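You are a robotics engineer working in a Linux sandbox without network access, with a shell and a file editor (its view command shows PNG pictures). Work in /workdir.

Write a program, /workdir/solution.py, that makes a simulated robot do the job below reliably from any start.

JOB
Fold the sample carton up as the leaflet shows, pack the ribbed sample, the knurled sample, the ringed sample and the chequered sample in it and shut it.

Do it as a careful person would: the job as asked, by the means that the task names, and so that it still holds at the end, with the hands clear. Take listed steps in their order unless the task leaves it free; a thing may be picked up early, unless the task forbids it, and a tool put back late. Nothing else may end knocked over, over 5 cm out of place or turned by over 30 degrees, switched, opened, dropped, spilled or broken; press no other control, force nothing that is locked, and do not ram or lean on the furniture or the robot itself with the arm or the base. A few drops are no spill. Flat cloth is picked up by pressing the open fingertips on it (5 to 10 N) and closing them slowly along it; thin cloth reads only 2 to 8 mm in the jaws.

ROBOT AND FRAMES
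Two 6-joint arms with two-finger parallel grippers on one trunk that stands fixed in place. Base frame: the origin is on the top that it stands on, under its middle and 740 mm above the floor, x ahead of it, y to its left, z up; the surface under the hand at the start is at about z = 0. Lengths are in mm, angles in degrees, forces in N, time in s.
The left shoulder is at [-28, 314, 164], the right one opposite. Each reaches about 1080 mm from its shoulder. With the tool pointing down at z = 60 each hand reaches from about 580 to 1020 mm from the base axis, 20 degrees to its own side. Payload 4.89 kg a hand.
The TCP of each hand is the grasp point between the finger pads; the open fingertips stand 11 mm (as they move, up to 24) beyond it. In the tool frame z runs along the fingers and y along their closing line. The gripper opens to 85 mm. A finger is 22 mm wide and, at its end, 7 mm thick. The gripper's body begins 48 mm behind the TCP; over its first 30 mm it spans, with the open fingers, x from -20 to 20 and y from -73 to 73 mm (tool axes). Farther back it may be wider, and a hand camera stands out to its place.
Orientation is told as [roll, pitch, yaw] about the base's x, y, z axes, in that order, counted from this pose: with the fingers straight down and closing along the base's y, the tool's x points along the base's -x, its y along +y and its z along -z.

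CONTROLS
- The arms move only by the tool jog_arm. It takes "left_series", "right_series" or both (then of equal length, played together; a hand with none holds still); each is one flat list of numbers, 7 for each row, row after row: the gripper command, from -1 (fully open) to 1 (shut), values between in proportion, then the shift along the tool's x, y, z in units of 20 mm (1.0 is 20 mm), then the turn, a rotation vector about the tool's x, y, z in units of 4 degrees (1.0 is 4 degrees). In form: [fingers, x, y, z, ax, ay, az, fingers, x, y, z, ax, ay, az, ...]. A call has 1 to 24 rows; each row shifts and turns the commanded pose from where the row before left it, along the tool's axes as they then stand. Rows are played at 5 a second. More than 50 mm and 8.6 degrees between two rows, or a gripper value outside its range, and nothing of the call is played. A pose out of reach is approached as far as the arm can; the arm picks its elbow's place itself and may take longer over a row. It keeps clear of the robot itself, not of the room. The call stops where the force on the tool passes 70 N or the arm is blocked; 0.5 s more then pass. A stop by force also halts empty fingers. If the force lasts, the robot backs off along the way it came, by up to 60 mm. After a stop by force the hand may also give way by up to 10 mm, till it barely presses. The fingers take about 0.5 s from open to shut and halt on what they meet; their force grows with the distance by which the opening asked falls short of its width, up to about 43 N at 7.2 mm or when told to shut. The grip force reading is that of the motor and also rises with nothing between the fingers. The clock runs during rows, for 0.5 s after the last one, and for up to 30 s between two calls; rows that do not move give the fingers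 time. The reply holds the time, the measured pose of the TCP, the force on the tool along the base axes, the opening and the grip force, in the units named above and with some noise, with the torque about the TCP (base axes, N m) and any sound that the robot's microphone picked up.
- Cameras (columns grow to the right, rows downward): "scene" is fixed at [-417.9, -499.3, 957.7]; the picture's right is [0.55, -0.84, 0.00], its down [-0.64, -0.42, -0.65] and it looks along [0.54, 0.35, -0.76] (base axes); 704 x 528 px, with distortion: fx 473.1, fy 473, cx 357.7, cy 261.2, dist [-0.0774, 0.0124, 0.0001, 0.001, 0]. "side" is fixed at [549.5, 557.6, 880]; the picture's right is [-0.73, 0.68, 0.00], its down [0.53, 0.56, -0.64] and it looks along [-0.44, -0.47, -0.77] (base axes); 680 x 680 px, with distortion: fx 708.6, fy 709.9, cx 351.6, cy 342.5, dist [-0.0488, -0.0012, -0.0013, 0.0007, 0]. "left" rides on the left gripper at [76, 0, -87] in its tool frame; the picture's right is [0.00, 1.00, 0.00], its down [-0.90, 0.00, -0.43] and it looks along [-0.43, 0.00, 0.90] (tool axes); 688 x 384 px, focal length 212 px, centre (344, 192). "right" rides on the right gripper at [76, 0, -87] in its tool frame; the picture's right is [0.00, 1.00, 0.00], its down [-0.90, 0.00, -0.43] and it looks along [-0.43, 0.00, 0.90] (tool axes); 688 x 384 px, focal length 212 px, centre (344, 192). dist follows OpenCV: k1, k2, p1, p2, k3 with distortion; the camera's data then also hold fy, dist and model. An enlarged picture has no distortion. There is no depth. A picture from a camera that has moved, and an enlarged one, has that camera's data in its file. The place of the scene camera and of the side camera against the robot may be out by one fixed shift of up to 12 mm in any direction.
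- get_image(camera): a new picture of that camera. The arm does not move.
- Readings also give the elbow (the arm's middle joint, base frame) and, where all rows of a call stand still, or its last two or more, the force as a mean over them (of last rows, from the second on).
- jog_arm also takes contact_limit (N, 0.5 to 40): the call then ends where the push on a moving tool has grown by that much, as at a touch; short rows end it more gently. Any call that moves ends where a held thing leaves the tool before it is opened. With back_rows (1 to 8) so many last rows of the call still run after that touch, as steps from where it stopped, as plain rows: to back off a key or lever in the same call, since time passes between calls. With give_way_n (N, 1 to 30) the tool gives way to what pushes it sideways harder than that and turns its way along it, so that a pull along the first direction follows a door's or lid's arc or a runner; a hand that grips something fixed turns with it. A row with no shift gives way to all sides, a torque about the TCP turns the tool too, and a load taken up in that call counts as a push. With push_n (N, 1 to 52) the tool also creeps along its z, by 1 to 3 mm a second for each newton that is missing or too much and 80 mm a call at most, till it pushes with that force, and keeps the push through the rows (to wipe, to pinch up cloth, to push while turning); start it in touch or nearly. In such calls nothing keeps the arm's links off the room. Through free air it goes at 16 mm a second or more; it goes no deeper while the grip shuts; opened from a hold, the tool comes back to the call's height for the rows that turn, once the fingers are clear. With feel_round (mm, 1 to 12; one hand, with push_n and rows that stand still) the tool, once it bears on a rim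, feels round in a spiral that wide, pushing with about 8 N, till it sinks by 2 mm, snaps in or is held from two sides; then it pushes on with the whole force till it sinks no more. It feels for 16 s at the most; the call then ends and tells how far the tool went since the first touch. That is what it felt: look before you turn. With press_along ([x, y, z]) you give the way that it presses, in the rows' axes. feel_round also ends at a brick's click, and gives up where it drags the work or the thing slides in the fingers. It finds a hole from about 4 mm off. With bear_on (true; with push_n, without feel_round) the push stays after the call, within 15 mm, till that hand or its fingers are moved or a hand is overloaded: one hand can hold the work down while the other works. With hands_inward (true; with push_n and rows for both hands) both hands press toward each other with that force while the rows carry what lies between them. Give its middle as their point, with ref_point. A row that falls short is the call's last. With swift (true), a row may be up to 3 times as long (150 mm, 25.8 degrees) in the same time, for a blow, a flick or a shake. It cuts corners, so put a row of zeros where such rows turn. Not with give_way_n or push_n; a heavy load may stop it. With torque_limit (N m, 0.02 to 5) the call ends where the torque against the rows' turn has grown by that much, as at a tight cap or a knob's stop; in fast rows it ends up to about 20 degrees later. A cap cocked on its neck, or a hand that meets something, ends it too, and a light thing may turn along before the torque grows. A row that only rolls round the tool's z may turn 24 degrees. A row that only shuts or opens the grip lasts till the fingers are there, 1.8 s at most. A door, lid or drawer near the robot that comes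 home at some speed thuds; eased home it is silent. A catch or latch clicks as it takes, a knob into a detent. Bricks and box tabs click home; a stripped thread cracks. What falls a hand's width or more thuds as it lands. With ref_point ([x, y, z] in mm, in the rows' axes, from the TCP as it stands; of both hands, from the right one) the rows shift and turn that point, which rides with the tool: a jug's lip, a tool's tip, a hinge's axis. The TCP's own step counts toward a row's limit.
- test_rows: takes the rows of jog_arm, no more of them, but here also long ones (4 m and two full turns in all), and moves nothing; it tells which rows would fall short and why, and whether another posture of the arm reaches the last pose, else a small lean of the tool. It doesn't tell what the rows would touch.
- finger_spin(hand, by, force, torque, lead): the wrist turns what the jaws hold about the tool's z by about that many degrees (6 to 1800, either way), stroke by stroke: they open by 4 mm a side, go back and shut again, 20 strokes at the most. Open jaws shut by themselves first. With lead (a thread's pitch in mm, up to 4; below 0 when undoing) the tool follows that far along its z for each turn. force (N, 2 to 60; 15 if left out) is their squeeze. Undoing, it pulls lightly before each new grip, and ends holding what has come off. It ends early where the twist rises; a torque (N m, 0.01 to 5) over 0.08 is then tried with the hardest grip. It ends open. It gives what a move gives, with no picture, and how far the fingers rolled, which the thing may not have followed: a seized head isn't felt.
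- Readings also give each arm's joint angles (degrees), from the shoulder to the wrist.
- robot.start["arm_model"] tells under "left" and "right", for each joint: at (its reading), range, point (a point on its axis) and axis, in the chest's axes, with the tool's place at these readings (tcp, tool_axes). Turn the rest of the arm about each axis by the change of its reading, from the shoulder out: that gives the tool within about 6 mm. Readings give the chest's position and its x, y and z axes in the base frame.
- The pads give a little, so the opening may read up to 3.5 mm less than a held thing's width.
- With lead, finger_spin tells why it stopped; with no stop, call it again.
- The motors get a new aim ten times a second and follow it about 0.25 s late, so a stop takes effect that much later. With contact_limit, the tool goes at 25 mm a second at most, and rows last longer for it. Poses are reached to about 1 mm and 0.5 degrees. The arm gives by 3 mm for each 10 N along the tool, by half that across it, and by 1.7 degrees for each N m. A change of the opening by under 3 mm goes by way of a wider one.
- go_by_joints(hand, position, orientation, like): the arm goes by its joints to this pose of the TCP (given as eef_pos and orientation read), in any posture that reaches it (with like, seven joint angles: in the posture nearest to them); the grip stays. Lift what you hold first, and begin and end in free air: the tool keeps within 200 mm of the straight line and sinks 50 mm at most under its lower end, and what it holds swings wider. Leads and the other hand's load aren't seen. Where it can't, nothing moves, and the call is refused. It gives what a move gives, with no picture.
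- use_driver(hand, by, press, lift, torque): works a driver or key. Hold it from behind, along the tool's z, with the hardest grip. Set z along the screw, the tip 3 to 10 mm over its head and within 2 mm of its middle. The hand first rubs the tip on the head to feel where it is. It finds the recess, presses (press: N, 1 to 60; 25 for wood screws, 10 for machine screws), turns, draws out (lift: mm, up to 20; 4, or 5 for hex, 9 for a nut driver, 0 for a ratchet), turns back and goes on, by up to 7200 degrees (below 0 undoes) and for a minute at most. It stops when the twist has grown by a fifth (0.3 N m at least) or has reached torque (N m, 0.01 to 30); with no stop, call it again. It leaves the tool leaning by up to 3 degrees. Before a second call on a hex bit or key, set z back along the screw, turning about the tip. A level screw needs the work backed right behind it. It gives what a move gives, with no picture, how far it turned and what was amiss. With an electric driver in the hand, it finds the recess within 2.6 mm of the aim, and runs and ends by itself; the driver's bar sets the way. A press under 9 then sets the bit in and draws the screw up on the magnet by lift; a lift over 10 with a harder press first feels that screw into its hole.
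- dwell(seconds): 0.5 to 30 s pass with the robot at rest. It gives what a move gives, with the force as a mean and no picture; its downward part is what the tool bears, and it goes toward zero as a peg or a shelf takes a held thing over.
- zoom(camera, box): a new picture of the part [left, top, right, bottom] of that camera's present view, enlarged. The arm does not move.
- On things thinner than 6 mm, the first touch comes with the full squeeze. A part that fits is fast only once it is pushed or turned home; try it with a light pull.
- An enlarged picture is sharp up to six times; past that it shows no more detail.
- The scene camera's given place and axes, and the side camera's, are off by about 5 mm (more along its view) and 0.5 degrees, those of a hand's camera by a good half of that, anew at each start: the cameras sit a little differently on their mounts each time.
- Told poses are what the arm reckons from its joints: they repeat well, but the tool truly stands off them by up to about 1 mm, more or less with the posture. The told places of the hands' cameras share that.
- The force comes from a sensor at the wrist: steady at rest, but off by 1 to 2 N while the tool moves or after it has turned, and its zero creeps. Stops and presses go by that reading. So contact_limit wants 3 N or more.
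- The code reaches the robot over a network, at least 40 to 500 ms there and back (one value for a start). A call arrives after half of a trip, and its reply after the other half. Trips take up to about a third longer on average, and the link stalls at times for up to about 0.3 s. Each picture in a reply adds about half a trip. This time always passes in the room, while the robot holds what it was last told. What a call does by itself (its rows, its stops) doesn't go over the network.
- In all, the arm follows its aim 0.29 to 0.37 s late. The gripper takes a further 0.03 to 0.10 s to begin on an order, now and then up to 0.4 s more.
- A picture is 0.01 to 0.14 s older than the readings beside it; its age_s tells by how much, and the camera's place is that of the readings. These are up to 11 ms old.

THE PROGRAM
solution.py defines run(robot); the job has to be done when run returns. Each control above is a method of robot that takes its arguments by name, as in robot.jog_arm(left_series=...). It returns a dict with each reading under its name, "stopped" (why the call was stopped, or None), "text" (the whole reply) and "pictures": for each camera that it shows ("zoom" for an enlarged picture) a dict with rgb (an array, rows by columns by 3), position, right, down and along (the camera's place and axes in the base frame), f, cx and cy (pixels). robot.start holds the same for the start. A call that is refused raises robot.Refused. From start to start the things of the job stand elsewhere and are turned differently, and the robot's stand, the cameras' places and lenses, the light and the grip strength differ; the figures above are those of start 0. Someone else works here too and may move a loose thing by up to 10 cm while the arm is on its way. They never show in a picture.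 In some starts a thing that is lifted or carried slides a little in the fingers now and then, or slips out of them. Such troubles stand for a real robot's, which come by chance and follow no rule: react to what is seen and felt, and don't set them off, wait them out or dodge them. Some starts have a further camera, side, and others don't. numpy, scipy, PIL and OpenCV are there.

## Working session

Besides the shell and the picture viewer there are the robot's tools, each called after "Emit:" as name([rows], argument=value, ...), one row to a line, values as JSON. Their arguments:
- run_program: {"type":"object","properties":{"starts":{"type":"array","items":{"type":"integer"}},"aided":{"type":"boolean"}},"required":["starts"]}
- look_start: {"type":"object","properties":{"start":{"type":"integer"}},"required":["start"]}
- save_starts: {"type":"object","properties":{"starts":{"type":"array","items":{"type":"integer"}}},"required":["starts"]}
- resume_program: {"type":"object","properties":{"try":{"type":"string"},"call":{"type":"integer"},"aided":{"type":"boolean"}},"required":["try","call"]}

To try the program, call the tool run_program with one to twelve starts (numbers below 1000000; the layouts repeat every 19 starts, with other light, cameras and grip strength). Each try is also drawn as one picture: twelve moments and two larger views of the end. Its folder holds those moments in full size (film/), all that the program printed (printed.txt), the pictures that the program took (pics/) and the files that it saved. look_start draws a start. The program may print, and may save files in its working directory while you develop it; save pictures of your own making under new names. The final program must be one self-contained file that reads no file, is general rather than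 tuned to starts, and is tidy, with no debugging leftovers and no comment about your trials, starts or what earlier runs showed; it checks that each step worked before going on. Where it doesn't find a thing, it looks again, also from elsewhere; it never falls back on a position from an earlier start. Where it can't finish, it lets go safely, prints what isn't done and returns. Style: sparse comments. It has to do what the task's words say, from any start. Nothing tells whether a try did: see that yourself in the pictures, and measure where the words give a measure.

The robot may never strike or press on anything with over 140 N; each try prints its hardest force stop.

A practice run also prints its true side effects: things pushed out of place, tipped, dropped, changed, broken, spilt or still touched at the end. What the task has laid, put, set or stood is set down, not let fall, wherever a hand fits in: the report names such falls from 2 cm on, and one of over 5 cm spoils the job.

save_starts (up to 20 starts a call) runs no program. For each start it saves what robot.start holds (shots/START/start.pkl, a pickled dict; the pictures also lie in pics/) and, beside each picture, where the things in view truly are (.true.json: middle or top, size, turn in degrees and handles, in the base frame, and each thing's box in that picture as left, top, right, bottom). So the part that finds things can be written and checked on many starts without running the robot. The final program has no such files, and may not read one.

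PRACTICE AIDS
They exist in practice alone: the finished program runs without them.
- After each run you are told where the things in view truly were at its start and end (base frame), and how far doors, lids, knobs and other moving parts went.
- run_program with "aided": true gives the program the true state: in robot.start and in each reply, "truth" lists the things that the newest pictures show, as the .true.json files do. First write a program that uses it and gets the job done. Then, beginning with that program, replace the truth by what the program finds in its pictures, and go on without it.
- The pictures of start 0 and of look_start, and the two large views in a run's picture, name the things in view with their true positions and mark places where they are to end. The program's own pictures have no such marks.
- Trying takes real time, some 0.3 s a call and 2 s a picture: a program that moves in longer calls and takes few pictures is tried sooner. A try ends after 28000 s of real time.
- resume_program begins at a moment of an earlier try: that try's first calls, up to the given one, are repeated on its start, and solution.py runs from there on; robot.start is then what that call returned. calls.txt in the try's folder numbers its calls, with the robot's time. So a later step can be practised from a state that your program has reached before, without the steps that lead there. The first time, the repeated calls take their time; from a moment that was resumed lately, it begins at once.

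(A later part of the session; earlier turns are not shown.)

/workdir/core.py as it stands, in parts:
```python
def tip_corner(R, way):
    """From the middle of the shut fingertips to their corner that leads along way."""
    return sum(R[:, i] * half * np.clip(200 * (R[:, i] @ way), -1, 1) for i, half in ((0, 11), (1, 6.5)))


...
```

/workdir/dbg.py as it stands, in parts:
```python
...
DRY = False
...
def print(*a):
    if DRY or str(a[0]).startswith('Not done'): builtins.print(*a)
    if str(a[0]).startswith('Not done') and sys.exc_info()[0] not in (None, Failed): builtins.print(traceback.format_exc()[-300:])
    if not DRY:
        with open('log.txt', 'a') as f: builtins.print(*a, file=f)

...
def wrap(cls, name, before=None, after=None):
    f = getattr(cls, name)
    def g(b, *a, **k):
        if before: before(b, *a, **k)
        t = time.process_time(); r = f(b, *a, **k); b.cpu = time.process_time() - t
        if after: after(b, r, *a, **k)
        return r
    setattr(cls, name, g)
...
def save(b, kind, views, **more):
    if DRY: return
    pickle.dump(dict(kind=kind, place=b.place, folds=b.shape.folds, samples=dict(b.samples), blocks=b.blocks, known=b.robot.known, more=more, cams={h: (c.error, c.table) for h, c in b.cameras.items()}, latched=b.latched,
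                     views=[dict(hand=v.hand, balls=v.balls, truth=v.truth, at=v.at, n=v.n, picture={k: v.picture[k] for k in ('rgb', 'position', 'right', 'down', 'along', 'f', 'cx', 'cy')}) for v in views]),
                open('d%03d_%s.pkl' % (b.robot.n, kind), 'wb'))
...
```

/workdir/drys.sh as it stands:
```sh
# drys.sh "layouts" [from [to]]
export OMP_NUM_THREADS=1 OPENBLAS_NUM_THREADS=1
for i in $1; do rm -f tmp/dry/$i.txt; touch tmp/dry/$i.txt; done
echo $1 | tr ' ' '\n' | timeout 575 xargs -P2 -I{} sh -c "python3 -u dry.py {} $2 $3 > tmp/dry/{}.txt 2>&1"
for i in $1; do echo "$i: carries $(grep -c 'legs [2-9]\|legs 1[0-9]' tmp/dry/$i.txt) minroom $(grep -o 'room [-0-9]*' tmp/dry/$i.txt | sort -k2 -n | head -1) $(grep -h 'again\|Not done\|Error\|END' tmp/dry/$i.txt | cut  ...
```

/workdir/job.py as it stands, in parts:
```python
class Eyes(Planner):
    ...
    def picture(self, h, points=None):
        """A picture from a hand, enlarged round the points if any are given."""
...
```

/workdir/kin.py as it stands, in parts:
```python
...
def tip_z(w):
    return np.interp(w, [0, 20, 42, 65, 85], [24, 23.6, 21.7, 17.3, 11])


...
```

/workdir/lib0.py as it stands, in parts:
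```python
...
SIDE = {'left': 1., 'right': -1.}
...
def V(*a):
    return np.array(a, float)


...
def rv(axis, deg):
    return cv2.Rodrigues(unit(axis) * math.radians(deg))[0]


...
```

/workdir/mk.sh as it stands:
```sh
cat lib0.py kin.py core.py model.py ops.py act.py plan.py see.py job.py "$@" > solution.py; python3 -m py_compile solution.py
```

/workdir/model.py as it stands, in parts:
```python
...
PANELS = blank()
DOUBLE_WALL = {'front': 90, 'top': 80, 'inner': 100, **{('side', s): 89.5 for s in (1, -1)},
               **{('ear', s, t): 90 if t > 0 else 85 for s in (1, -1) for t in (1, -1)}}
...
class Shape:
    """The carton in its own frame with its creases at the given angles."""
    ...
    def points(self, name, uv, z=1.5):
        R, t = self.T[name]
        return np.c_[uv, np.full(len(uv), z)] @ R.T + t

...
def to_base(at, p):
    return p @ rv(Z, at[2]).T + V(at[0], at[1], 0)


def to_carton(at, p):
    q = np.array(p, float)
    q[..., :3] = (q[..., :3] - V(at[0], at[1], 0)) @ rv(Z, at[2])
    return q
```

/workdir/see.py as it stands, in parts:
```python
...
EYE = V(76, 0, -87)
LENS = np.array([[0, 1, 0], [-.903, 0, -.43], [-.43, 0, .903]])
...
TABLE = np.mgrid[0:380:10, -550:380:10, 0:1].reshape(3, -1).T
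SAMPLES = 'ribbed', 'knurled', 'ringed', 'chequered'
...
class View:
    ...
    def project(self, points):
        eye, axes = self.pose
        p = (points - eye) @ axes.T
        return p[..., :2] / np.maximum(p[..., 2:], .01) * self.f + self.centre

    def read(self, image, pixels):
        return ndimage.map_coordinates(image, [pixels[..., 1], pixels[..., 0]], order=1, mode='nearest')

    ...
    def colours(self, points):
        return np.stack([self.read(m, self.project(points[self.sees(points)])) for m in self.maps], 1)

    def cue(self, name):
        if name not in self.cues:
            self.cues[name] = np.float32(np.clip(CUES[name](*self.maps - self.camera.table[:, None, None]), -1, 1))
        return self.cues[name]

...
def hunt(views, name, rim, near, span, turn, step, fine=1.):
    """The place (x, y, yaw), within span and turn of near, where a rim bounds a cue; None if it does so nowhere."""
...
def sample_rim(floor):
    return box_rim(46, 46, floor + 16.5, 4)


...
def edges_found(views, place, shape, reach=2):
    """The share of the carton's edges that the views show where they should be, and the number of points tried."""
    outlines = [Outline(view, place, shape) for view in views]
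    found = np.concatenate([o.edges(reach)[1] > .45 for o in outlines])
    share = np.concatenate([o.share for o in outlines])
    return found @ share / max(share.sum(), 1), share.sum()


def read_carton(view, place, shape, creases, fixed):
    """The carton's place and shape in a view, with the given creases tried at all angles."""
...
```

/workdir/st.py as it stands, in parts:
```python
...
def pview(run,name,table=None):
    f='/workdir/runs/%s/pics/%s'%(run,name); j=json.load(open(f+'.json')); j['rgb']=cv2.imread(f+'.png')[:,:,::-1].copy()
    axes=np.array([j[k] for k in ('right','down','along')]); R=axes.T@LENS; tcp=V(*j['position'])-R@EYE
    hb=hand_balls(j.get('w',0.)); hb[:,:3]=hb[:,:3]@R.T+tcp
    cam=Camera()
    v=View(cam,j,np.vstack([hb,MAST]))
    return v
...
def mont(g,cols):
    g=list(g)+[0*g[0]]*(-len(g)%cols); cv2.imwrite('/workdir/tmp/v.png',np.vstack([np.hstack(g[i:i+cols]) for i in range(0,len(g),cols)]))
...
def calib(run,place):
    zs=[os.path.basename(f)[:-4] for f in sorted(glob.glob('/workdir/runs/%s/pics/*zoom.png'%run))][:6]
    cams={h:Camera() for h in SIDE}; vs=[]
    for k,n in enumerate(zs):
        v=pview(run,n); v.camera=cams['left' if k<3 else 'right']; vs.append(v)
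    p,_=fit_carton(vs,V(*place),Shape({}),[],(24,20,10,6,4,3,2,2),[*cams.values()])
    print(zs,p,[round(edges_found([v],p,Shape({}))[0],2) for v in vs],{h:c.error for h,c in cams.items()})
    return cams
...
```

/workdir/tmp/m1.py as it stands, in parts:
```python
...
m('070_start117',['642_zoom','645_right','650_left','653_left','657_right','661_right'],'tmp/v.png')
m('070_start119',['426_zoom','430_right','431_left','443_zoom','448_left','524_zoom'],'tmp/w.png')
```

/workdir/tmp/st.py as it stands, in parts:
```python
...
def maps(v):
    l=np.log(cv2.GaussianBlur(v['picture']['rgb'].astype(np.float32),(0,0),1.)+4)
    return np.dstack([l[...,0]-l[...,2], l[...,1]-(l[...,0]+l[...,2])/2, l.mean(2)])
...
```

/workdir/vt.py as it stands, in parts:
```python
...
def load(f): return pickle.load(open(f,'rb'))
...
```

View /workdir/tmp/v.png

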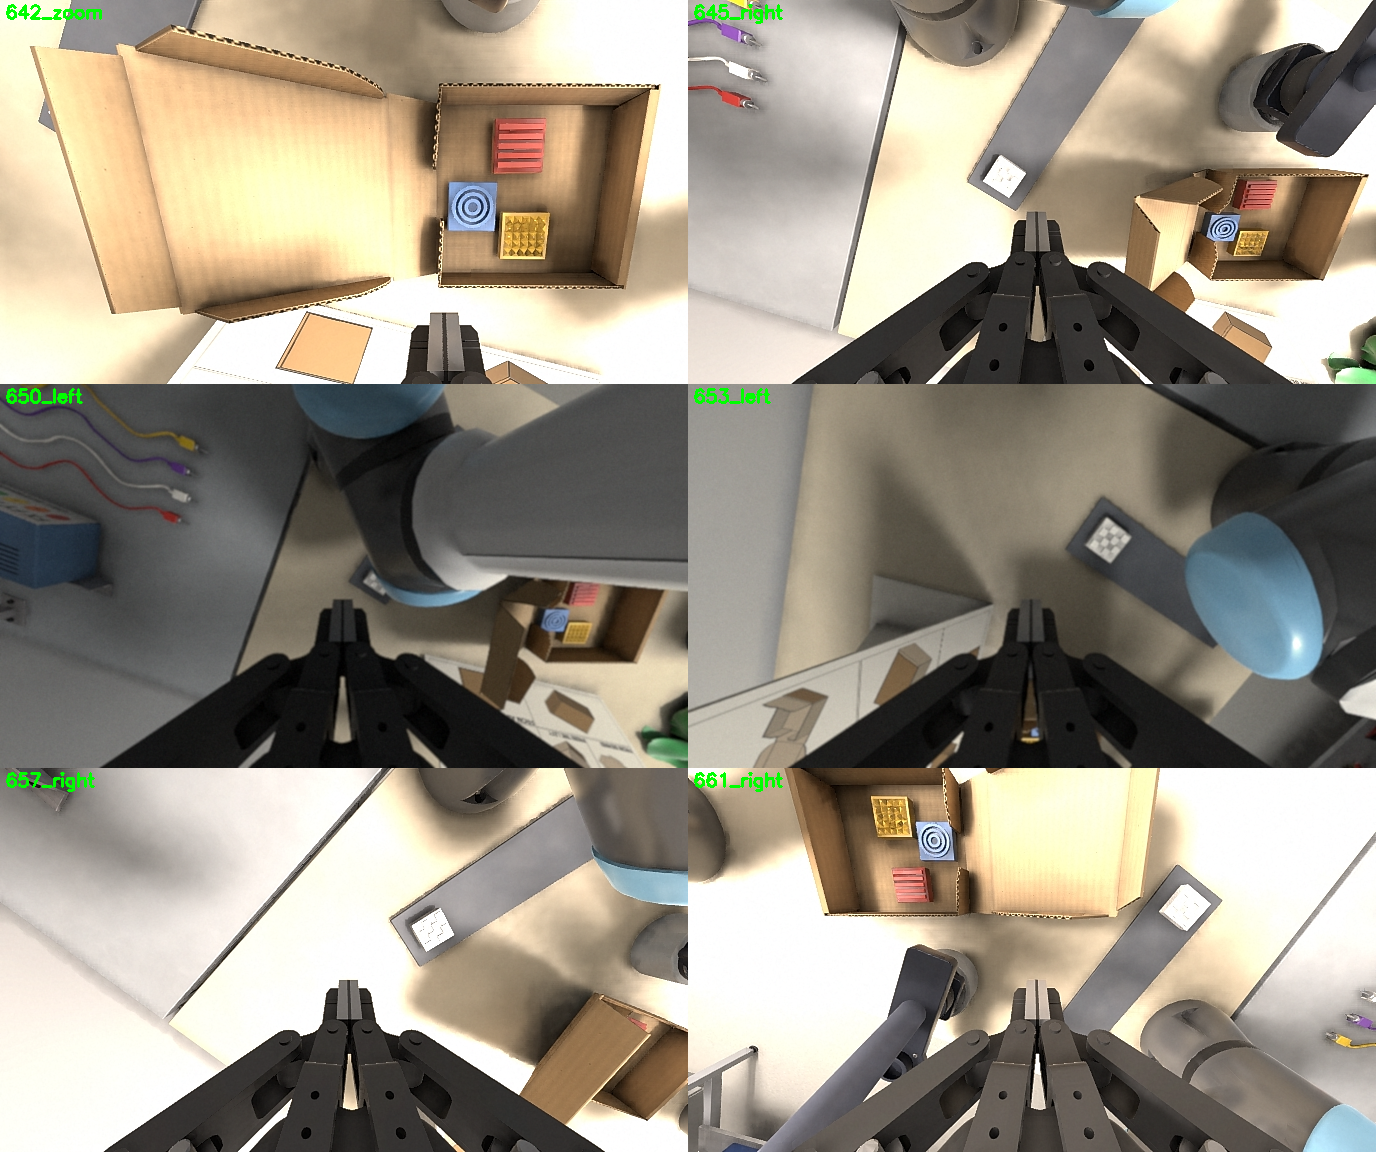

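View /workdir/tmp/w.png

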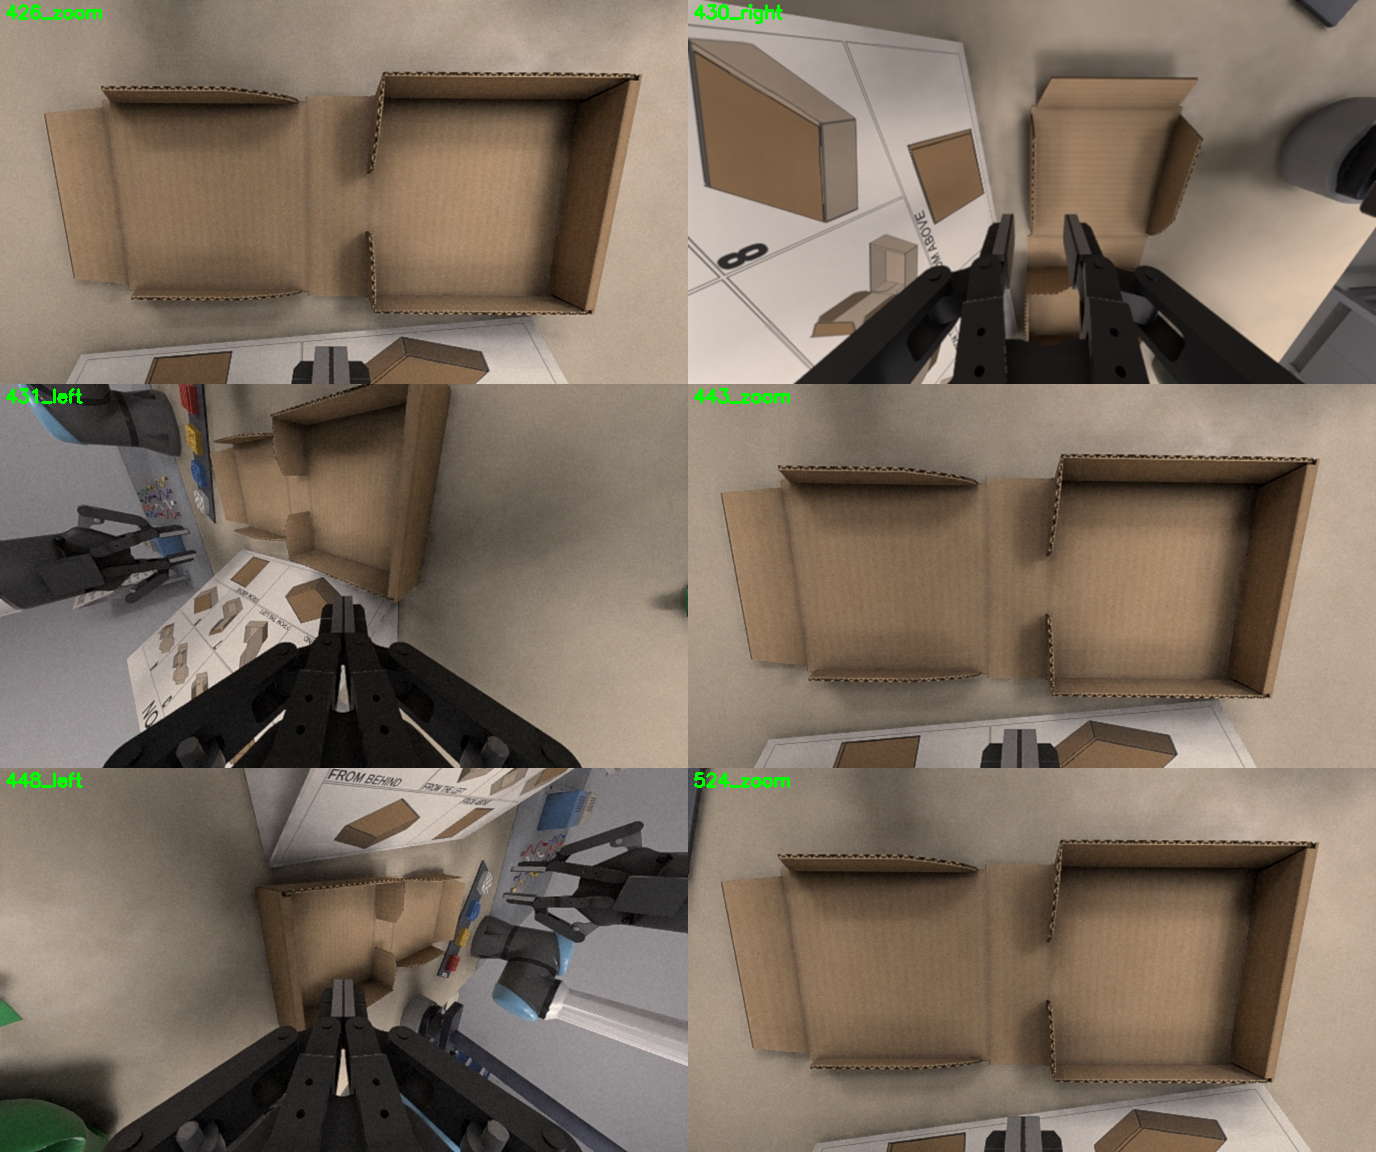

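```bash
cd /workdir; sh mk.sh dbg.py; cat > tmp/a1.py <<'E'
exec(open('st.py').read())
run='070_start119'
cams=calib(run,(175,230,-6))
sh=Shape({**DOUBLE_WALL,'flap':54,('wing',1):92,('wing',-1):91})
for z,l in (('426_zoom','431_left'),('443_zoom','448_left'),('459_zoom','464_left'),('475_zoom','479_left'),('491_zoom','496_left'),('507_zoom','512_left'),('524_zoom','512_left')):
    j=json.load(open(f'runs/{run}/pics/{l}.json')); axes=np.array([j[k] for k in ('right','down','along')]); R=axes.T@LENS; tcp=V(*j['position'])-R@EYE; tip=tcp+R[:,2]*tip_z(0.)
    out=[]
    for h in SIDE:
        v=pview(run,z); v.camera=cams[h]
        p,s=read_carton(v,V(274,194,-9),sh,['back','lid'],DOUBLE_WALL); out.append((h,p,round(edges_found([v],p,s)[0],2),to_carton(p,tip)))
    print(z,out[1],'| true-frame tip',to_carton((274,194,-9),tip),'corner',to_carton((274,194,-9),tip+tip_corner(R,-Z)),'z',rv(Z,9)@R[:,2]*10,'y',rv(Z,9)@R[:,1]*10)
print(sh.points('top',PANELS['top'][3]))
E
python3 tmp/a1.py 2>&1 | tail -20
```

```text
['017_zoom', '020_zoom', '024_zoom', '029_zoom', '033_zoom', '036_zoom'] [173.6 231.5  -5.5] [np.float64(0.93), np.float64(0.91), np.float64(0.94), np.float64(0.84), np.float64(0.84), np.float64(0.82)] {'left': array([ 0.9,  0.5, -6.8,  0.1, -0.1, -0. ]), 'right': array([-3.7,  0.4,  0.3,  0. ,  0.1,  0.3])}
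426_zoom ('right', array([275.9, 194.1,  -7.3]), np.float64(0.59), array([ 51.9, 125.2, 124.5])) | true-frame tip [ 49.9 127.1 124.5] corner [ 44.7 131.7 120.1] z [ 0.4 -6.7 -7.4] y [-0.4  7.4 -6.7]
443_zoom ('right', array([278. , 198.1,  -6.2]), np.float64(0.58), array([ 26.3, 113.8, 124.8])) | true-frame tip [ 23.9 119.7 124.8] corner [ 16.4 124.2 120.4] z [ 0.3 -6.7 -7.4] y [ 0.3 -7.4  6.7]
459_zoom ('right', array([273.7, 192. ,  -6.8]), np.float64(0.57), array([ 55.8, 113.4, 124.3])) | true-frame tip [ 51.4 113.4 124.3] corner [ 47.6 118.1 120. ] z [ 0.3 -6.6 -7.5] y [-0.3  7.5 -6.6]
475_zoom ('right', array([277.1, 195.5,  -7.3]), np.float64(0.77), array([ 52.5, 103.1, 124.1])) | true-frame tip [ 52.3 106.6 124.1] corner [ 51.7 111.4 119.8] z [ 0.2 -6.6 -7.5] y [-0.2  7.5 -6.6]
491_zoom ('right', array([276.6, 196.2,  -8.1]), np.float64(0.92), array([ 53.2,  95.1, 124.4])) | true-frame tip [ 53.9  98.5 124.4] corner [ 53.7 103.4 120.1] z [ 0.1 -6.7 -7.5] y [-0.1  7.5 -6.7]
507_zoom ('right', array([275. , 190.7,  -8.9]), np.float64(0.91), array([ 25.4,  95.2, 124.3])) | true-frame tip [ 26.7  92.2 124.3] corner [ 15.7  97.  119.9] z [ 0.1 -6.7 -7.5] y [ 0.  -7.5  6.7]
524_zoom ('right', array([273.5, 183.8,  -9.1]), np.float64(0.93), array([ 25.4, 102.4, 124.3])) | true-frame tip [ 26.7  92.2 124.3] corner [ 15.7  97.  119.9] z [ 0.1 -6.7 -7.5] y [ 0.  -7.5  6.7]
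[[ 79.   86.5  53. ]
 [ 79.   79.1  54.3]
 [-79.   79.1  54.3]
 [-79.   86.5  53. ]]
```

```bash
cd /workdir; sleep 3; cat > tmp/a2.py <<'E'
exec(open('st.py').read())
run='070_start117'
fs=[os.path.basename(f)[:-4] for f in sorted(glob.glob(f'runs/{run}/pics/*.png'))]
print(fs[:10])
T={}
for h in SIDE:
    vs=[pview(run,n) for n in fs if n.endswith(h) and int(n[:3])>0][:2]
    T[h]=np.median(np.vstack([v.colours(TABLE) for v in vs]),0); print(h,T[h]*100)
v=pview(run,'642_zoom'); v.camera.table=T['right']
print('blue',v.maps[:,190:225,452:495].reshape(3,-1).T.mean(0)*100, 'edge',v.maps[:,186:190,452:495].reshape(3,-1).T.mean(0)*100, v.picture['rgb'][188,470])
for n in SAMPLES[:3]:
    print(n,hunt([v],n,sample_rim(3),V(156,112,24),(64,64),45,8,2))
c=v.cue('ringed'); im=v.picture['rgb'][:,:,::-1].copy(); im[v.clear<.5]//=3
for p in v.project(to_base((187,69,-67),sample_rim(3)[:,0])): cv2.circle(im,tuple(np.int32(p)),1,(0,255,0),-1)
mont([im,cv2.cvtColor(np.uint8(c*127+128),cv2.COLOR_GRAY2BGR)],2)
E
python3 tmp/a2.py 2>&1 | tail; sed -n 150,156p see.py
```

```text
['000_left', '000_right', '000_scene', '000_side', '005_left', '006_right', '009_left', '010_right', '015_zoom', '019_zoom']
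left [ 21.8   3.9 496.9]
right [  6.3   2.  551.2]
blue [-39.5  -3.  505.2] edge [-42.1  -3.3 512.2] [161 192 242]
ribbed [114.  88.  24.]
knurled [186. 130.  24.]
ringed None
def sample_rim(floor):
    return box_rim(46, 46, floor + 16.5, 4)


class Outline:
    """The carton's edges that a view shows at a supposed place and shape, against the table or against other card."""
```

View /workdir/tmp/v.png

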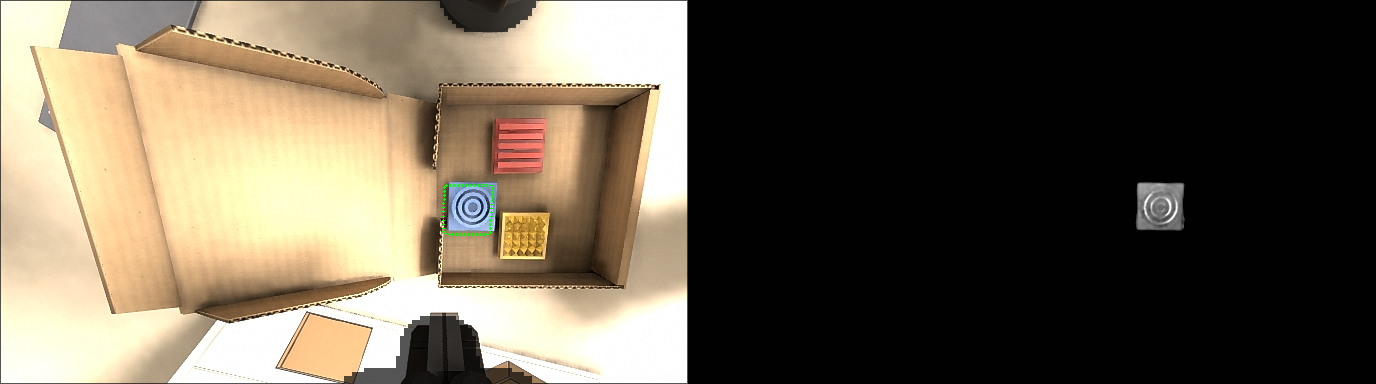

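```bash
cd /workdir; for d in runs/070_start*; do echo $d $(stat -c %y $d/solution.py | cut -c12-19) $(stat -c %y $d/film.png | cut -c12-19) $(stat -c %y $d/pics/000_left.png | cut -c12-19); done
cat > tmp/a3.py <<'E'
import json,glob,os,sys,numpy as np
LENS = np.array([[0, 1, 0], [-.903, 0, -.43], [-.43, 0, .903]]); EYE=np.array([76,0,-87.])
for d in sorted(glob.glob('runs/069_*')+glob.glob('runs/070_*')):
    fs=sorted(glob.glob(d+'/pics/*t.json')); out=[]
    for a,b in zip(fs,fs[1:]):
        if int(os.path.basename(b)[:3])-int(os.path.basename(a)[:3])==1 and int(os.path.basename(a)[:3])>300:
            for f in (a,b):
                j=json.load(open(f)); R=np.array([j[k] for k in ('right','down','along')]).T@LENS; tip=j['position']-R@EYE+R[:,2]*24
                if 117<tip[2]<130 and R[2,2]<0:
                    out.append('%s%s:%.0f(x%.0f y%.0f)'%(os.path.basename(f)[:3],os.path.basename(f)[4],np.degrees(np.arccos(min(1,-R[2,2]))),np.degrees(np.arcsin(R[2,0])),np.degrees(np.arcsin(R[2,1]))))
    print(d[-3:],*out[:7])
E
python3 tmp/a3.py
```

```text
runs/070_start115 19:40:59 00:00:00 00:00:00
runs/070_start116 19:39:03 00:00:00 00:00:00
runs/070_start117 19:39:01 00:00:00 00:00:00
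runs/070_start118 19:41:00 00:00:00 00:00:00
runs/070_start119 19:39:59 00:00:00 00:00:00
runs/070_start120 19:40:53 00:00:00 00:00:00
runs/070_start121 19:38:59 00:00:00 00:00:00
runs/070_start122 19:40:00 00:00:00 00:00:00
runs/070_start123 19:40:03 00:00:00 00:00:00
runs/070_start124 19:41:00 00:00:00 00:00:00
runs/070_start125 19:39:04 00:00:00 00:00:00
runs/070_start126 19:40:02 00:00:00 00:00:00
103
104 463r:0(x-0 y-0) 464l:42(x-42 y-0) 574l:42(x-28 y28)
105 420r:0(x-0 y0) 421l:15(x-10 y11) 570l:42(x-28 y-28)
106 448r:0(x-0 y-0) 449l:42(x-42 y-0) 567l:42(x-28 y28)
107 446r:0(x-0 y0) 447l:42(x-42 y0) 566l:42(x-28 y-29)
108
109 436r:0(x-0 y-0) 437l:42(x-42 y-0) 542l:42(x-28 y28)
110 448r:0(x0 y0) 449l:42(x-42 y-0) 583l:42(x-28 y28)
111 433r:0(x0 y-0) 434l:15(x11 y10) 540l:30(x-30 y0)
112 429r:0(x-0 y-0) 430l:15(x11 y10) 537l:42(x-28 y-29)
113 391r:30(x-30 y0) 528r:0(x-0 y-0) 529l:42(x-42 y-0) 666l:42(x-28 y-28)
114 486r:0(x-0 y0) 487l:15(x-10 y-11) 670l:42(x-28 y28)
115 398r:0(x-0 y-0) 399l:30(x-21 y21) 504l:42(x-28 y-28)
116 469r:0(x0 y0) 470l:42(x-42 y0) 630l:42(x-28 y28)
117 557r:0(x-0 y0) 558l:15(x-11 y-10)
118 427r:15(x-15 y-0) 577r:0(x0 y0) 578l:42(x28 y-28) 702l:42(x-28 y-28)
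119 430r:0(x-0 y0) 431l:42(x-0 y-42) 447r:0(x-0 y-0) 448l:42(x0 y42) 463r:15(x-15 y0) 464l:42(x-0 y-42) 478r:15(x15 y-0)
120 345r:15(x-15 y0) 486r:0(x-0 y0) 487l:15(x11 y10) 593l:42(x-28 y-28)
121 481r:0(x0 y0) 482l:15(x10 y11) 623l:42(x-28 y-28)
122 302l:0(x-0 y0) 509r:0(x-0 y0) 510l:15(x11 y10) 631l:42(x-28 y28)
123 472r:0(x-0 y0) 473l:15(x11 y11) 577l:42(x-28 y28)
124 438r:0(x-0 y0) 439l:42(x-42 y0) 583l:42(x-28 y28)
125 447r:0(x-0 y0) 448l:42(x-42 y0) 617l:42(x-28 y28)
126 460r:0(x0 y-0) 461l:0(x0 y0) 565r:31(x15 y27) 566l:42(x-29 y-28)
```

```bash
cd /workdir; cat >> dbg.py <<'E'
def on_plan2(b, r, *a):
    if DRY and len(r[0]) == 5 and r[0][3].tip[0, 2] > 30 and not r[1]:
        p = r[0][3]; print('HOLD', r[0][0].name, 'z', p.R[0, :, 2] * 10, 'x', p.R[0, :, 0] * 10, 'tip', p.tip[0], 'corner', p.tip[0] + tip_corner(p.R[0], -Z), 'room %.0f' % r[0][4])
wrap(Planner, 'plan', after=on_plan2)
E
sh mk.sh dbg.py; L="0 1 2 3 4 5 6 7 8 9 10 11 12 13 14 15 16 17 18"; (time sh drys.sh "$L" 7 8) 2>&1 | tail -3; for i in $L; do echo $i $(grep HOLD tmp/dry/$i.txt); done; (time sh drys.sh "$L" 9 10) 2>&1 | tail -3; for i in $L; do echo $i $(grep HOLD tmp/dry/$i.txt); done
```

```text
real	0m19.836s
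user	0m32.560s
sys	0m2.302s
0 HOLD back z [ 4.7 4.7 -7.4] x [ 8.7 -1.3 4.7] tip [-55. 84. 62.8] corner [-63.8 79.7 54.5] room 15
1 HOLD back z [ 1.8 1.8 -9.7] x [-0.2 9.8 1.8] tip [-28. 84. 57.7] corner [-34.2 73.3 54.5] room 25
2 HOLD back z [ 1.8 1.8 -9.7] x [ 9.8 -0.2 1.8] tip [-55. 84. 57.7] corner [-65.7 77.8 54.5] room 8
3 HOLD back z [ 6.7 -0. -7.4] x [-7.4 0. -6.7] tip [-55. 84. 61.9] corner [-63.2 84. 54.5] room 27
4 HOLD back z [ 4.7 4.7 -7.4] x [ 8.7 -1.3 4.7] tip [-55. 84. 62.8] corner [-63.8 79.7 54.5] room 18
5 HOLD back z [ 4.7 4.7 -7.4] x [ 8.7 -1.3 4.7] tip [-55. 84. 62.8] corner [-63.8 79.7 54.5] room 16
6 HOLD back z [ 1.8 1.8 -9.7] x [-0.2 9.8 1.8] tip [-28. 84. 57.7] corner [-34.2 73.3 54.5] room 29
7 HOLD back z [-2.6 0. -9.7] x [ 0. 10. -0.] tip [55. 84. 56.2] corner [61.3 84. 54.5] room 18
8 HOLD back z [ 3.5 3.5 -8.7] x [ 9.3 -0.7 3.5] tip [-55. 84. 60.7] corner [-64.8 78.7 54.5] room 16
9 HOLD back z [ 1.8 1.8 -9.7] x [-0.2 9.8 1.8] tip [-28. 84. 57.7] corner [-34.2 73.3 54.5] room 30
10 HOLD back z [ 5. -0. -8.7] x [8.7 0. 5. ] tip [-55. 84. 60.] corner [-64.5 84. 54.5] room 22
11 HOLD back z [ 4.7 4.7 -7.4] x [ 8.7 -1.3 4.7] tip [-55. 84. 62.8] corner [-63.8 79.7 54.5] room 18
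12 HOLD back z [ 1.8 1.8 -9.7] x [-9.8 0.2 -1.8] tip [-55. 84. 57.7] corner [-65.7 77.8 54.5] room 30
13 HOLD back z [ 0. 2.6 -9.7] x [0. 9.7 2.6] tip [-28. 84. 57.3] corner [-28. 73.4 54.5] room 5
14 HOLD back z [ 4.7 4.7 -7.4] x [ 8.7 -1.3 4.7] tip [-55. 84. 62.8] corner [-63.8 79.7 54.5] room 14
15 HOLD back z [ 4.7 -4.7 -7.4] x [-8.7 -1.3 -4.7] tip [28. 84. 62.8] corner [19.2 88.3 54.5] room 13
16 HOLD back z [ 1.8 1.8 -9.7] x [-0.2 9.8 1.8] tip [-28. 84. 57.7] corner [-34.2 73.3 54.5] room 17
17 HOLD back z [ 3.5 3.5 -8.7] x [-9.3 0.7 -3.5] tip [-55. 84. 60.7] corner [-64.8 78.7 54.5] room 35
18 HOLD back z [ 6.7 -0. -7.4] x [-7.4 0. -6.7] tip [-55. 84. 61.9] corner [-63.2 84. 54.5] room 14
real	0m50.782s
user	1m16.995s
sys	0m15.704s
0 HOLD lid z [ 4.7 -4.7 -7.4] x [ 1.3 8.7 -4.7] tip [-28. 84. 62.8] corner [-32.3 92.8 54.5] room 13
1 HOLD lid z [-4.7 -4.7 -7.4] x [-1.3 8.7 -4.7] tip [55. 84. 62.8] corner [59.3 92.8 54.5] room 20
2 HOLD lid z [-0. -5. -8.7] x [ 0. 8.7 -5. ] tip [-55. 84. 60.] corner [-55. 93.5 54.5] room 11
3 HOLD lid z [-4.7 -4.7 -7.4] x [-1.3 8.7 -4.7] tip [28. 84. 62.8] corner [32.3 92.8 54.5] room 17
4 HOLD lid z [-0. -5. -8.7] x [ 0. 8.7 -5. ] tip [55. 84. 60.] corner [55. 93.5 54.5] room 14
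5 HOLD lid z [-4.7 -4.7 -7.4] x [-1.3 8.7 -4.7] tip [55. 84. 62.8] corner [59.3 92.8 54.5] room 26
6 HOLD lid z [-0. -5. -8.7] x [ 0. 8.7 -5. ] tip [55. 84. 60.] corner [55. 93.5 54.5] room 21
7 HOLD lid z [ 4.7 -4.7 -7.4] x [ 1.3 8.7 -4.7] tip [-55. 84. 62.8] corner [-59.3 92.8 54.5] room 16
8 HOLD lid z [-4.7 -4.7 -7.4] x [-1.3 8.7 -4.7] tip [28. 84. 62.8] corner [32.3 92.8 54.5] room 18
9 HOLD lid z [-4.7 -4.7 -7.4] x [-1.3 8.7 -4.7] tip [55. 84. 62.8] corner [59.3 92.8 54.5] room 21
10 HOLD lid z [ 4.7 -4.7 -7.4] x [ 1.3 8.7 -4.7] tip [-28. 84. 62.8] corner [-32.3 92.8 54.5] room 27
11 HOLD lid z [ 4.7 -4.7 -7.4] x [ 1.3 8.7 -4.7] tip [-55. 84. 62.8] corner [-59.3 92.8 54.5] room 22
12 HOLD lid z [-4.7 -4.7 -7.4] x [-1.3 8.7 -4.7] tip [28. 84. 62.8] corner [32.3 92.8 54.5] room 21
13 HOLD lid z [ 4.7 -4.7 -7.4] x [ 1.3 8.7 -4.7] tip [-28. 84. 62.8] corner [-32.3 92.8 54.5] room 23
14 HOLD lid z [-4.7 -4.7 -7.4] x [-1.3 8.7 -4.7] tip [55. 84. 62.8] corner [59.3 92.8 54.5] room 20
15 HOLD lid z [-0. -5. -8.7] x [ 0. 8.7 -5. ] tip [-55. 84. 60.] corner [-55. 93.5 54.5] room 18
16 HOLD lid z [-4.7 -4.7 -7.4] x [-1.3 8.7 -4.7] tip [55. 84. 62.8] corner [59.3 92.8 54.5] room 35
17 HOLD lid z [-4.7 -4.7 -7.4] x [-1.3 8.7 -4.7] tip [55. 84. 62.8] corner [59.3 92.8 54.5] room 20
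18 HOLD lid z [ 4.7 -4.7 -7.4] x [ 1.3 8.7 -4.7] tip [-28. 84. 62.8] corner [-32.3 92.8 54.5] room 35
```

```bash
cd /workdir; cat > tmp/a4.py <<'E'
exec(open('st.py').read())
import re
tr={}
for i in range(19):
    th={}
    for f in glob.glob(f'shots/{i}/pics/*.true.json'):
        for t in json.load(open(f))['things']: th[t['name']]=t
    tr[i]=th
rows=[];done=set()
for d in sorted(glob.glob('runs/*_start*'))[::-1]:
    m=re.fullmatch(r'runs/(\d+)_start(\d+)',d)
    if not m or int(m[1])<45 or int(m[2]) in done: continue
    run=d[5:]; n=int(m[2]); fs=[os.path.basename(f)[:-4] for f in sorted(glob.glob(d+'/pics/0[01]*t.png')) if int(os.path.basename(f)[:3])>0][:4]
    if len(fs)<4: continue
    done.add(n)
    for h in SIDE:
        vs=[pview(run,x) for x in fs if x.endswith(h)]
        if len(vs)!=2: continue
        T=np.median(np.vstack([v.colours(TABLE) for v in vs]),0); out=[]
        for s in SAMPLES:
            t=tr[n%19].get(s+' sample')
            if t is None: out.append(np.full(3,np.nan)); continue
            pts=to_base((*t['centre'][:2],t['yaw']),np.mgrid[-12:13:4,-12:13:4,23:24].reshape(3,-1).T)
            c=[v.colours(pts) for v in vs]; c=[np.median(x,0) for x in c if len(x)>40]
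            k={'ribbed':(1,1),'knurled':(1,-1),'ringed':(0,1),'chequered':(2,-1)}[s]
            out.append(min(c,key=lambda x:x[k[0]]*k[1])-T if c else np.full(3,np.nan))
        rows.append((n,h,T,out))
pickle.dump(rows,open('tmp/cols.pkl','wb'))
rows.sort(key=lambda r:-r[2][2]); print(len(rows))
np.set_printoptions(precision=0)
for n,h,T,o in rows[:26]+rows[26::9]: print(n,h[0],T*100,'rib g',round(o[0][1],2),'knu w,g',o[1][:2]*100,'ring w',round(o[2][0],2),'cheq',o[3]*100)
E
time python3 tmp/a4.py 2>&1 | tail -60
```

```text
210
117 r [  6.   2. 551.] rib g -0.02 knu w,g [82. 36.] ring w -0.62 cheq [-6. -2.  4.]
31 r [ 21.   2. 510.] rib g -0.38 knu w,g [93. 30.] ring w -0.89 cheq [-13.  -2.  33.]
125 l [ 21.   1. 508.] rib g -0.42 knu w,g [85. 26.] ring w -0.94 cheq [-14.  -1.  37.]
125 r [ 25.   2. 506.] rib g -0.38 knu w,g [94. 30.] ring w -0.86 cheq [-14.  -1.  30.]
78 r [ 14.   0. 505.] rib g -0.35 knu w,g [90. 28.] ring w -0.88 cheq [-13.  -2.  30.]
108 r [ 22.   2. 505.] rib g -0.38 knu w,g [96. 31.] ring w -0.8 cheq [-16.  -1.  40.]
31 l [ 24.   3. 503.] rib g -0.4 knu w,g [79. 24.] ring w -0.95 cheq [-13.  -2.  34.]
96 l [ 20.   4. 503.] rib g -0.41 knu w,g [67. 19.] ring w -0.94 cheq [-14.  -2.  32.]
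118 l [ 10.   5. 502.] rib g -0.41 knu w,g [62. 18.] ring w -0.95 cheq [-14.  -2.  35.]
50 r [ 21.   4. 501.] rib g -0.39 knu w,g [94. 31.] ring w -0.89 cheq [-14.  -2.  12.]
50 l [ 23.   4. 500.] rib g -0.42 knu w,g [82. 25.] ring w -0.94 cheq [-14.  -2.  26.]
92 l [ 28.   2. 499.] rib g -0.4 knu w,g [52. 12.] ring w -0.97 cheq [-14.  -2.  30.]
36 l [ 30.   2. 499.] rib g -0.41 knu w,g [75. 23.] ring w -0.93 cheq [-14.  -2.  45.]
33 l [ 24.   3. 499.] rib g -0.41 knu w,g [50. 12.] ring w -0.95 cheq [-14.  -3.  21.]
33 r [ 19.   2. 499.] rib g -0.03 knu w,g [90. 29.] ring w -0.84 cheq [-14.  -2.  26.]
39 l [ 31.   4. 499.] rib g -0.42 knu w,g [69. 19.] ring w -0.95 cheq [-14.  -2.  32.]
58 r [ 24.   2. 498.] rib g -0.39 knu w,g [93. 30.] ring w -0.79 cheq [-14.  -2.  29.]
26 r [ 11.   0. 498.] rib g -0.4 knu w,g [93. 30.] ring w -0.82 cheq [-17.  -3. -63.]
62 l [ 19.   3. 498.] rib g -0.42 knu w,g [81. 24.] ring w -0.95 cheq [-14.  -2.  26.]
89 l [ 23.   1. 497.] rib g -0.42 knu w,g [81. 25.] ring w -0.95 cheq [-12.  -1.  45.]
86 r [ 24.   2. 497.] rib g -0.38 knu w,g [94. 31.] ring w -0.87 cheq [-18.  -3. -65.]
118 r [ 37.   1. 497.] rib g -0.4 knu w,g [92. 30.] ring w -0.84 cheq [-14.  -1.  34.]
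67 r [ 19.   3. 497.] rib g -0.38 knu w,g [92. 30.] ring w -0.84 cheq [-18.  -3. -60.]
117 l [ 22.   4. 497.] rib g -0.39 knu w,g [60. 16.] ring w -0.96 cheq [-14.  -2.  31.]
22 r [ 12.   3. 497.] rib g -0.03 knu w,g [92. 29.] ring w -0.9 cheq [-14.  -2.  27.]
73 l [ 21.   2. 497.] rib g -0.38 knu w,g [52. 13.] ring w -0.97 cheq [-15.  -2.  27.]
67 l [ 25.   2. 496.] rib g -0.41 knu w,g [57. 15.] ring w -0.96 cheq [-14.  -2.  38.]
47 l [ 13.   3. 494.] rib g -0.41 knu w,g [72. 21.] ring w -0.94 cheq [-14.  -2.  26.]
48 l [ 10.   3. 493.] rib g -0.41 knu w,g [53. 13.] ring w -0.96 cheq [-15.  -2.  33.]
83 l [ 29.   2. 492.] rib g -0.41 knu w,g [72. 21.] ring w -0.98 cheq [-14.  -3.  24.]
30 r [ 18.   3. 491.] rib g -0.38 knu w,g [93. 30.] ring w -0.86 cheq [-14.  -2.  31.]
97 l [  9.   1. 489.] rib g -0.41 knu w,g [77. 23.] ring w -0.94 cheq [-15.  -2.   7.]
63 r [ 15.   3. 488.] rib g -0.39 knu w,g [92. 29.] ring w -0.87 cheq [-15.  -2.  28.]
20 r [ 30.   5. 485.] rib g -0.39 knu w,g [95. 31.] ring w -0.82 cheq [-14.  -3.  29.]
84 r [ 17.   1. 484.] rib g -0.39 knu w,g [92. 29.] ring w -0.9 cheq [-14.  -2.  26.]
40 r [ 21.   1. 483.] rib g -0.36 knu w,g [95. 31.] ring w -0.9 cheq [-14.  -2.  27.]
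114 l [ 31.   3. 481.] rib g -0.41 knu w,g [89. 29.] ring w -0.96 cheq [-16.  -2.  27.]
58 l [ 18.   3. 481.] rib g -0.42 knu w,g [67. 19.] ring w -0.98 cheq [-15.  -3.  40.]
34 l [ 28.   4. 480.] rib g -0.41 knu w,g [78. 25.] ring w -0.96 cheq [-14.  -2.  40.]
59 l [ 24.   0. 478.] rib g -0.42 knu w,g [83. 26.] ring w -0.96 cheq [-15.  -3.  18.]
35 r [ 34.   4. 477.] rib g -0.03 knu w,g [70. 21.] ring w -0.87 cheq [-15.  -3.  23.]
115 l [ 18.   3. 476.] rib g -0.43 knu w,g [65. 19.] ring w -0.98 cheq [-15.  -3.  35.]
38 r [ 12.   1. 474.] rib g -0.39 knu w,g [96. 30.] ring w -0.82 cheq [-14.  -2.  22.]
103 l [ 16.   1. 473.] rib g -0.42 knu w,g [83. 25.] ring w -0.96 cheq [-15.  -3.  23.]
59 r [ 23.   1. 470.] rib g -0.36 knu w,g [98. 31.] ring w -0.9 cheq [-15.  -2.  27.]
57 l [ 13.   2. 468.] rib g -0.43 knu w,g [87. 27.] ring w -0.98 cheq [-15.  -2.  23.]
27 l [ 16.   4. 463.] rib g -0.43 knu w,g [90. 29.] ring w -0.98 cheq [-15.  -3.  33.]
real	0m10.700s
user	0m18.134s
sys	0m1.240s
```

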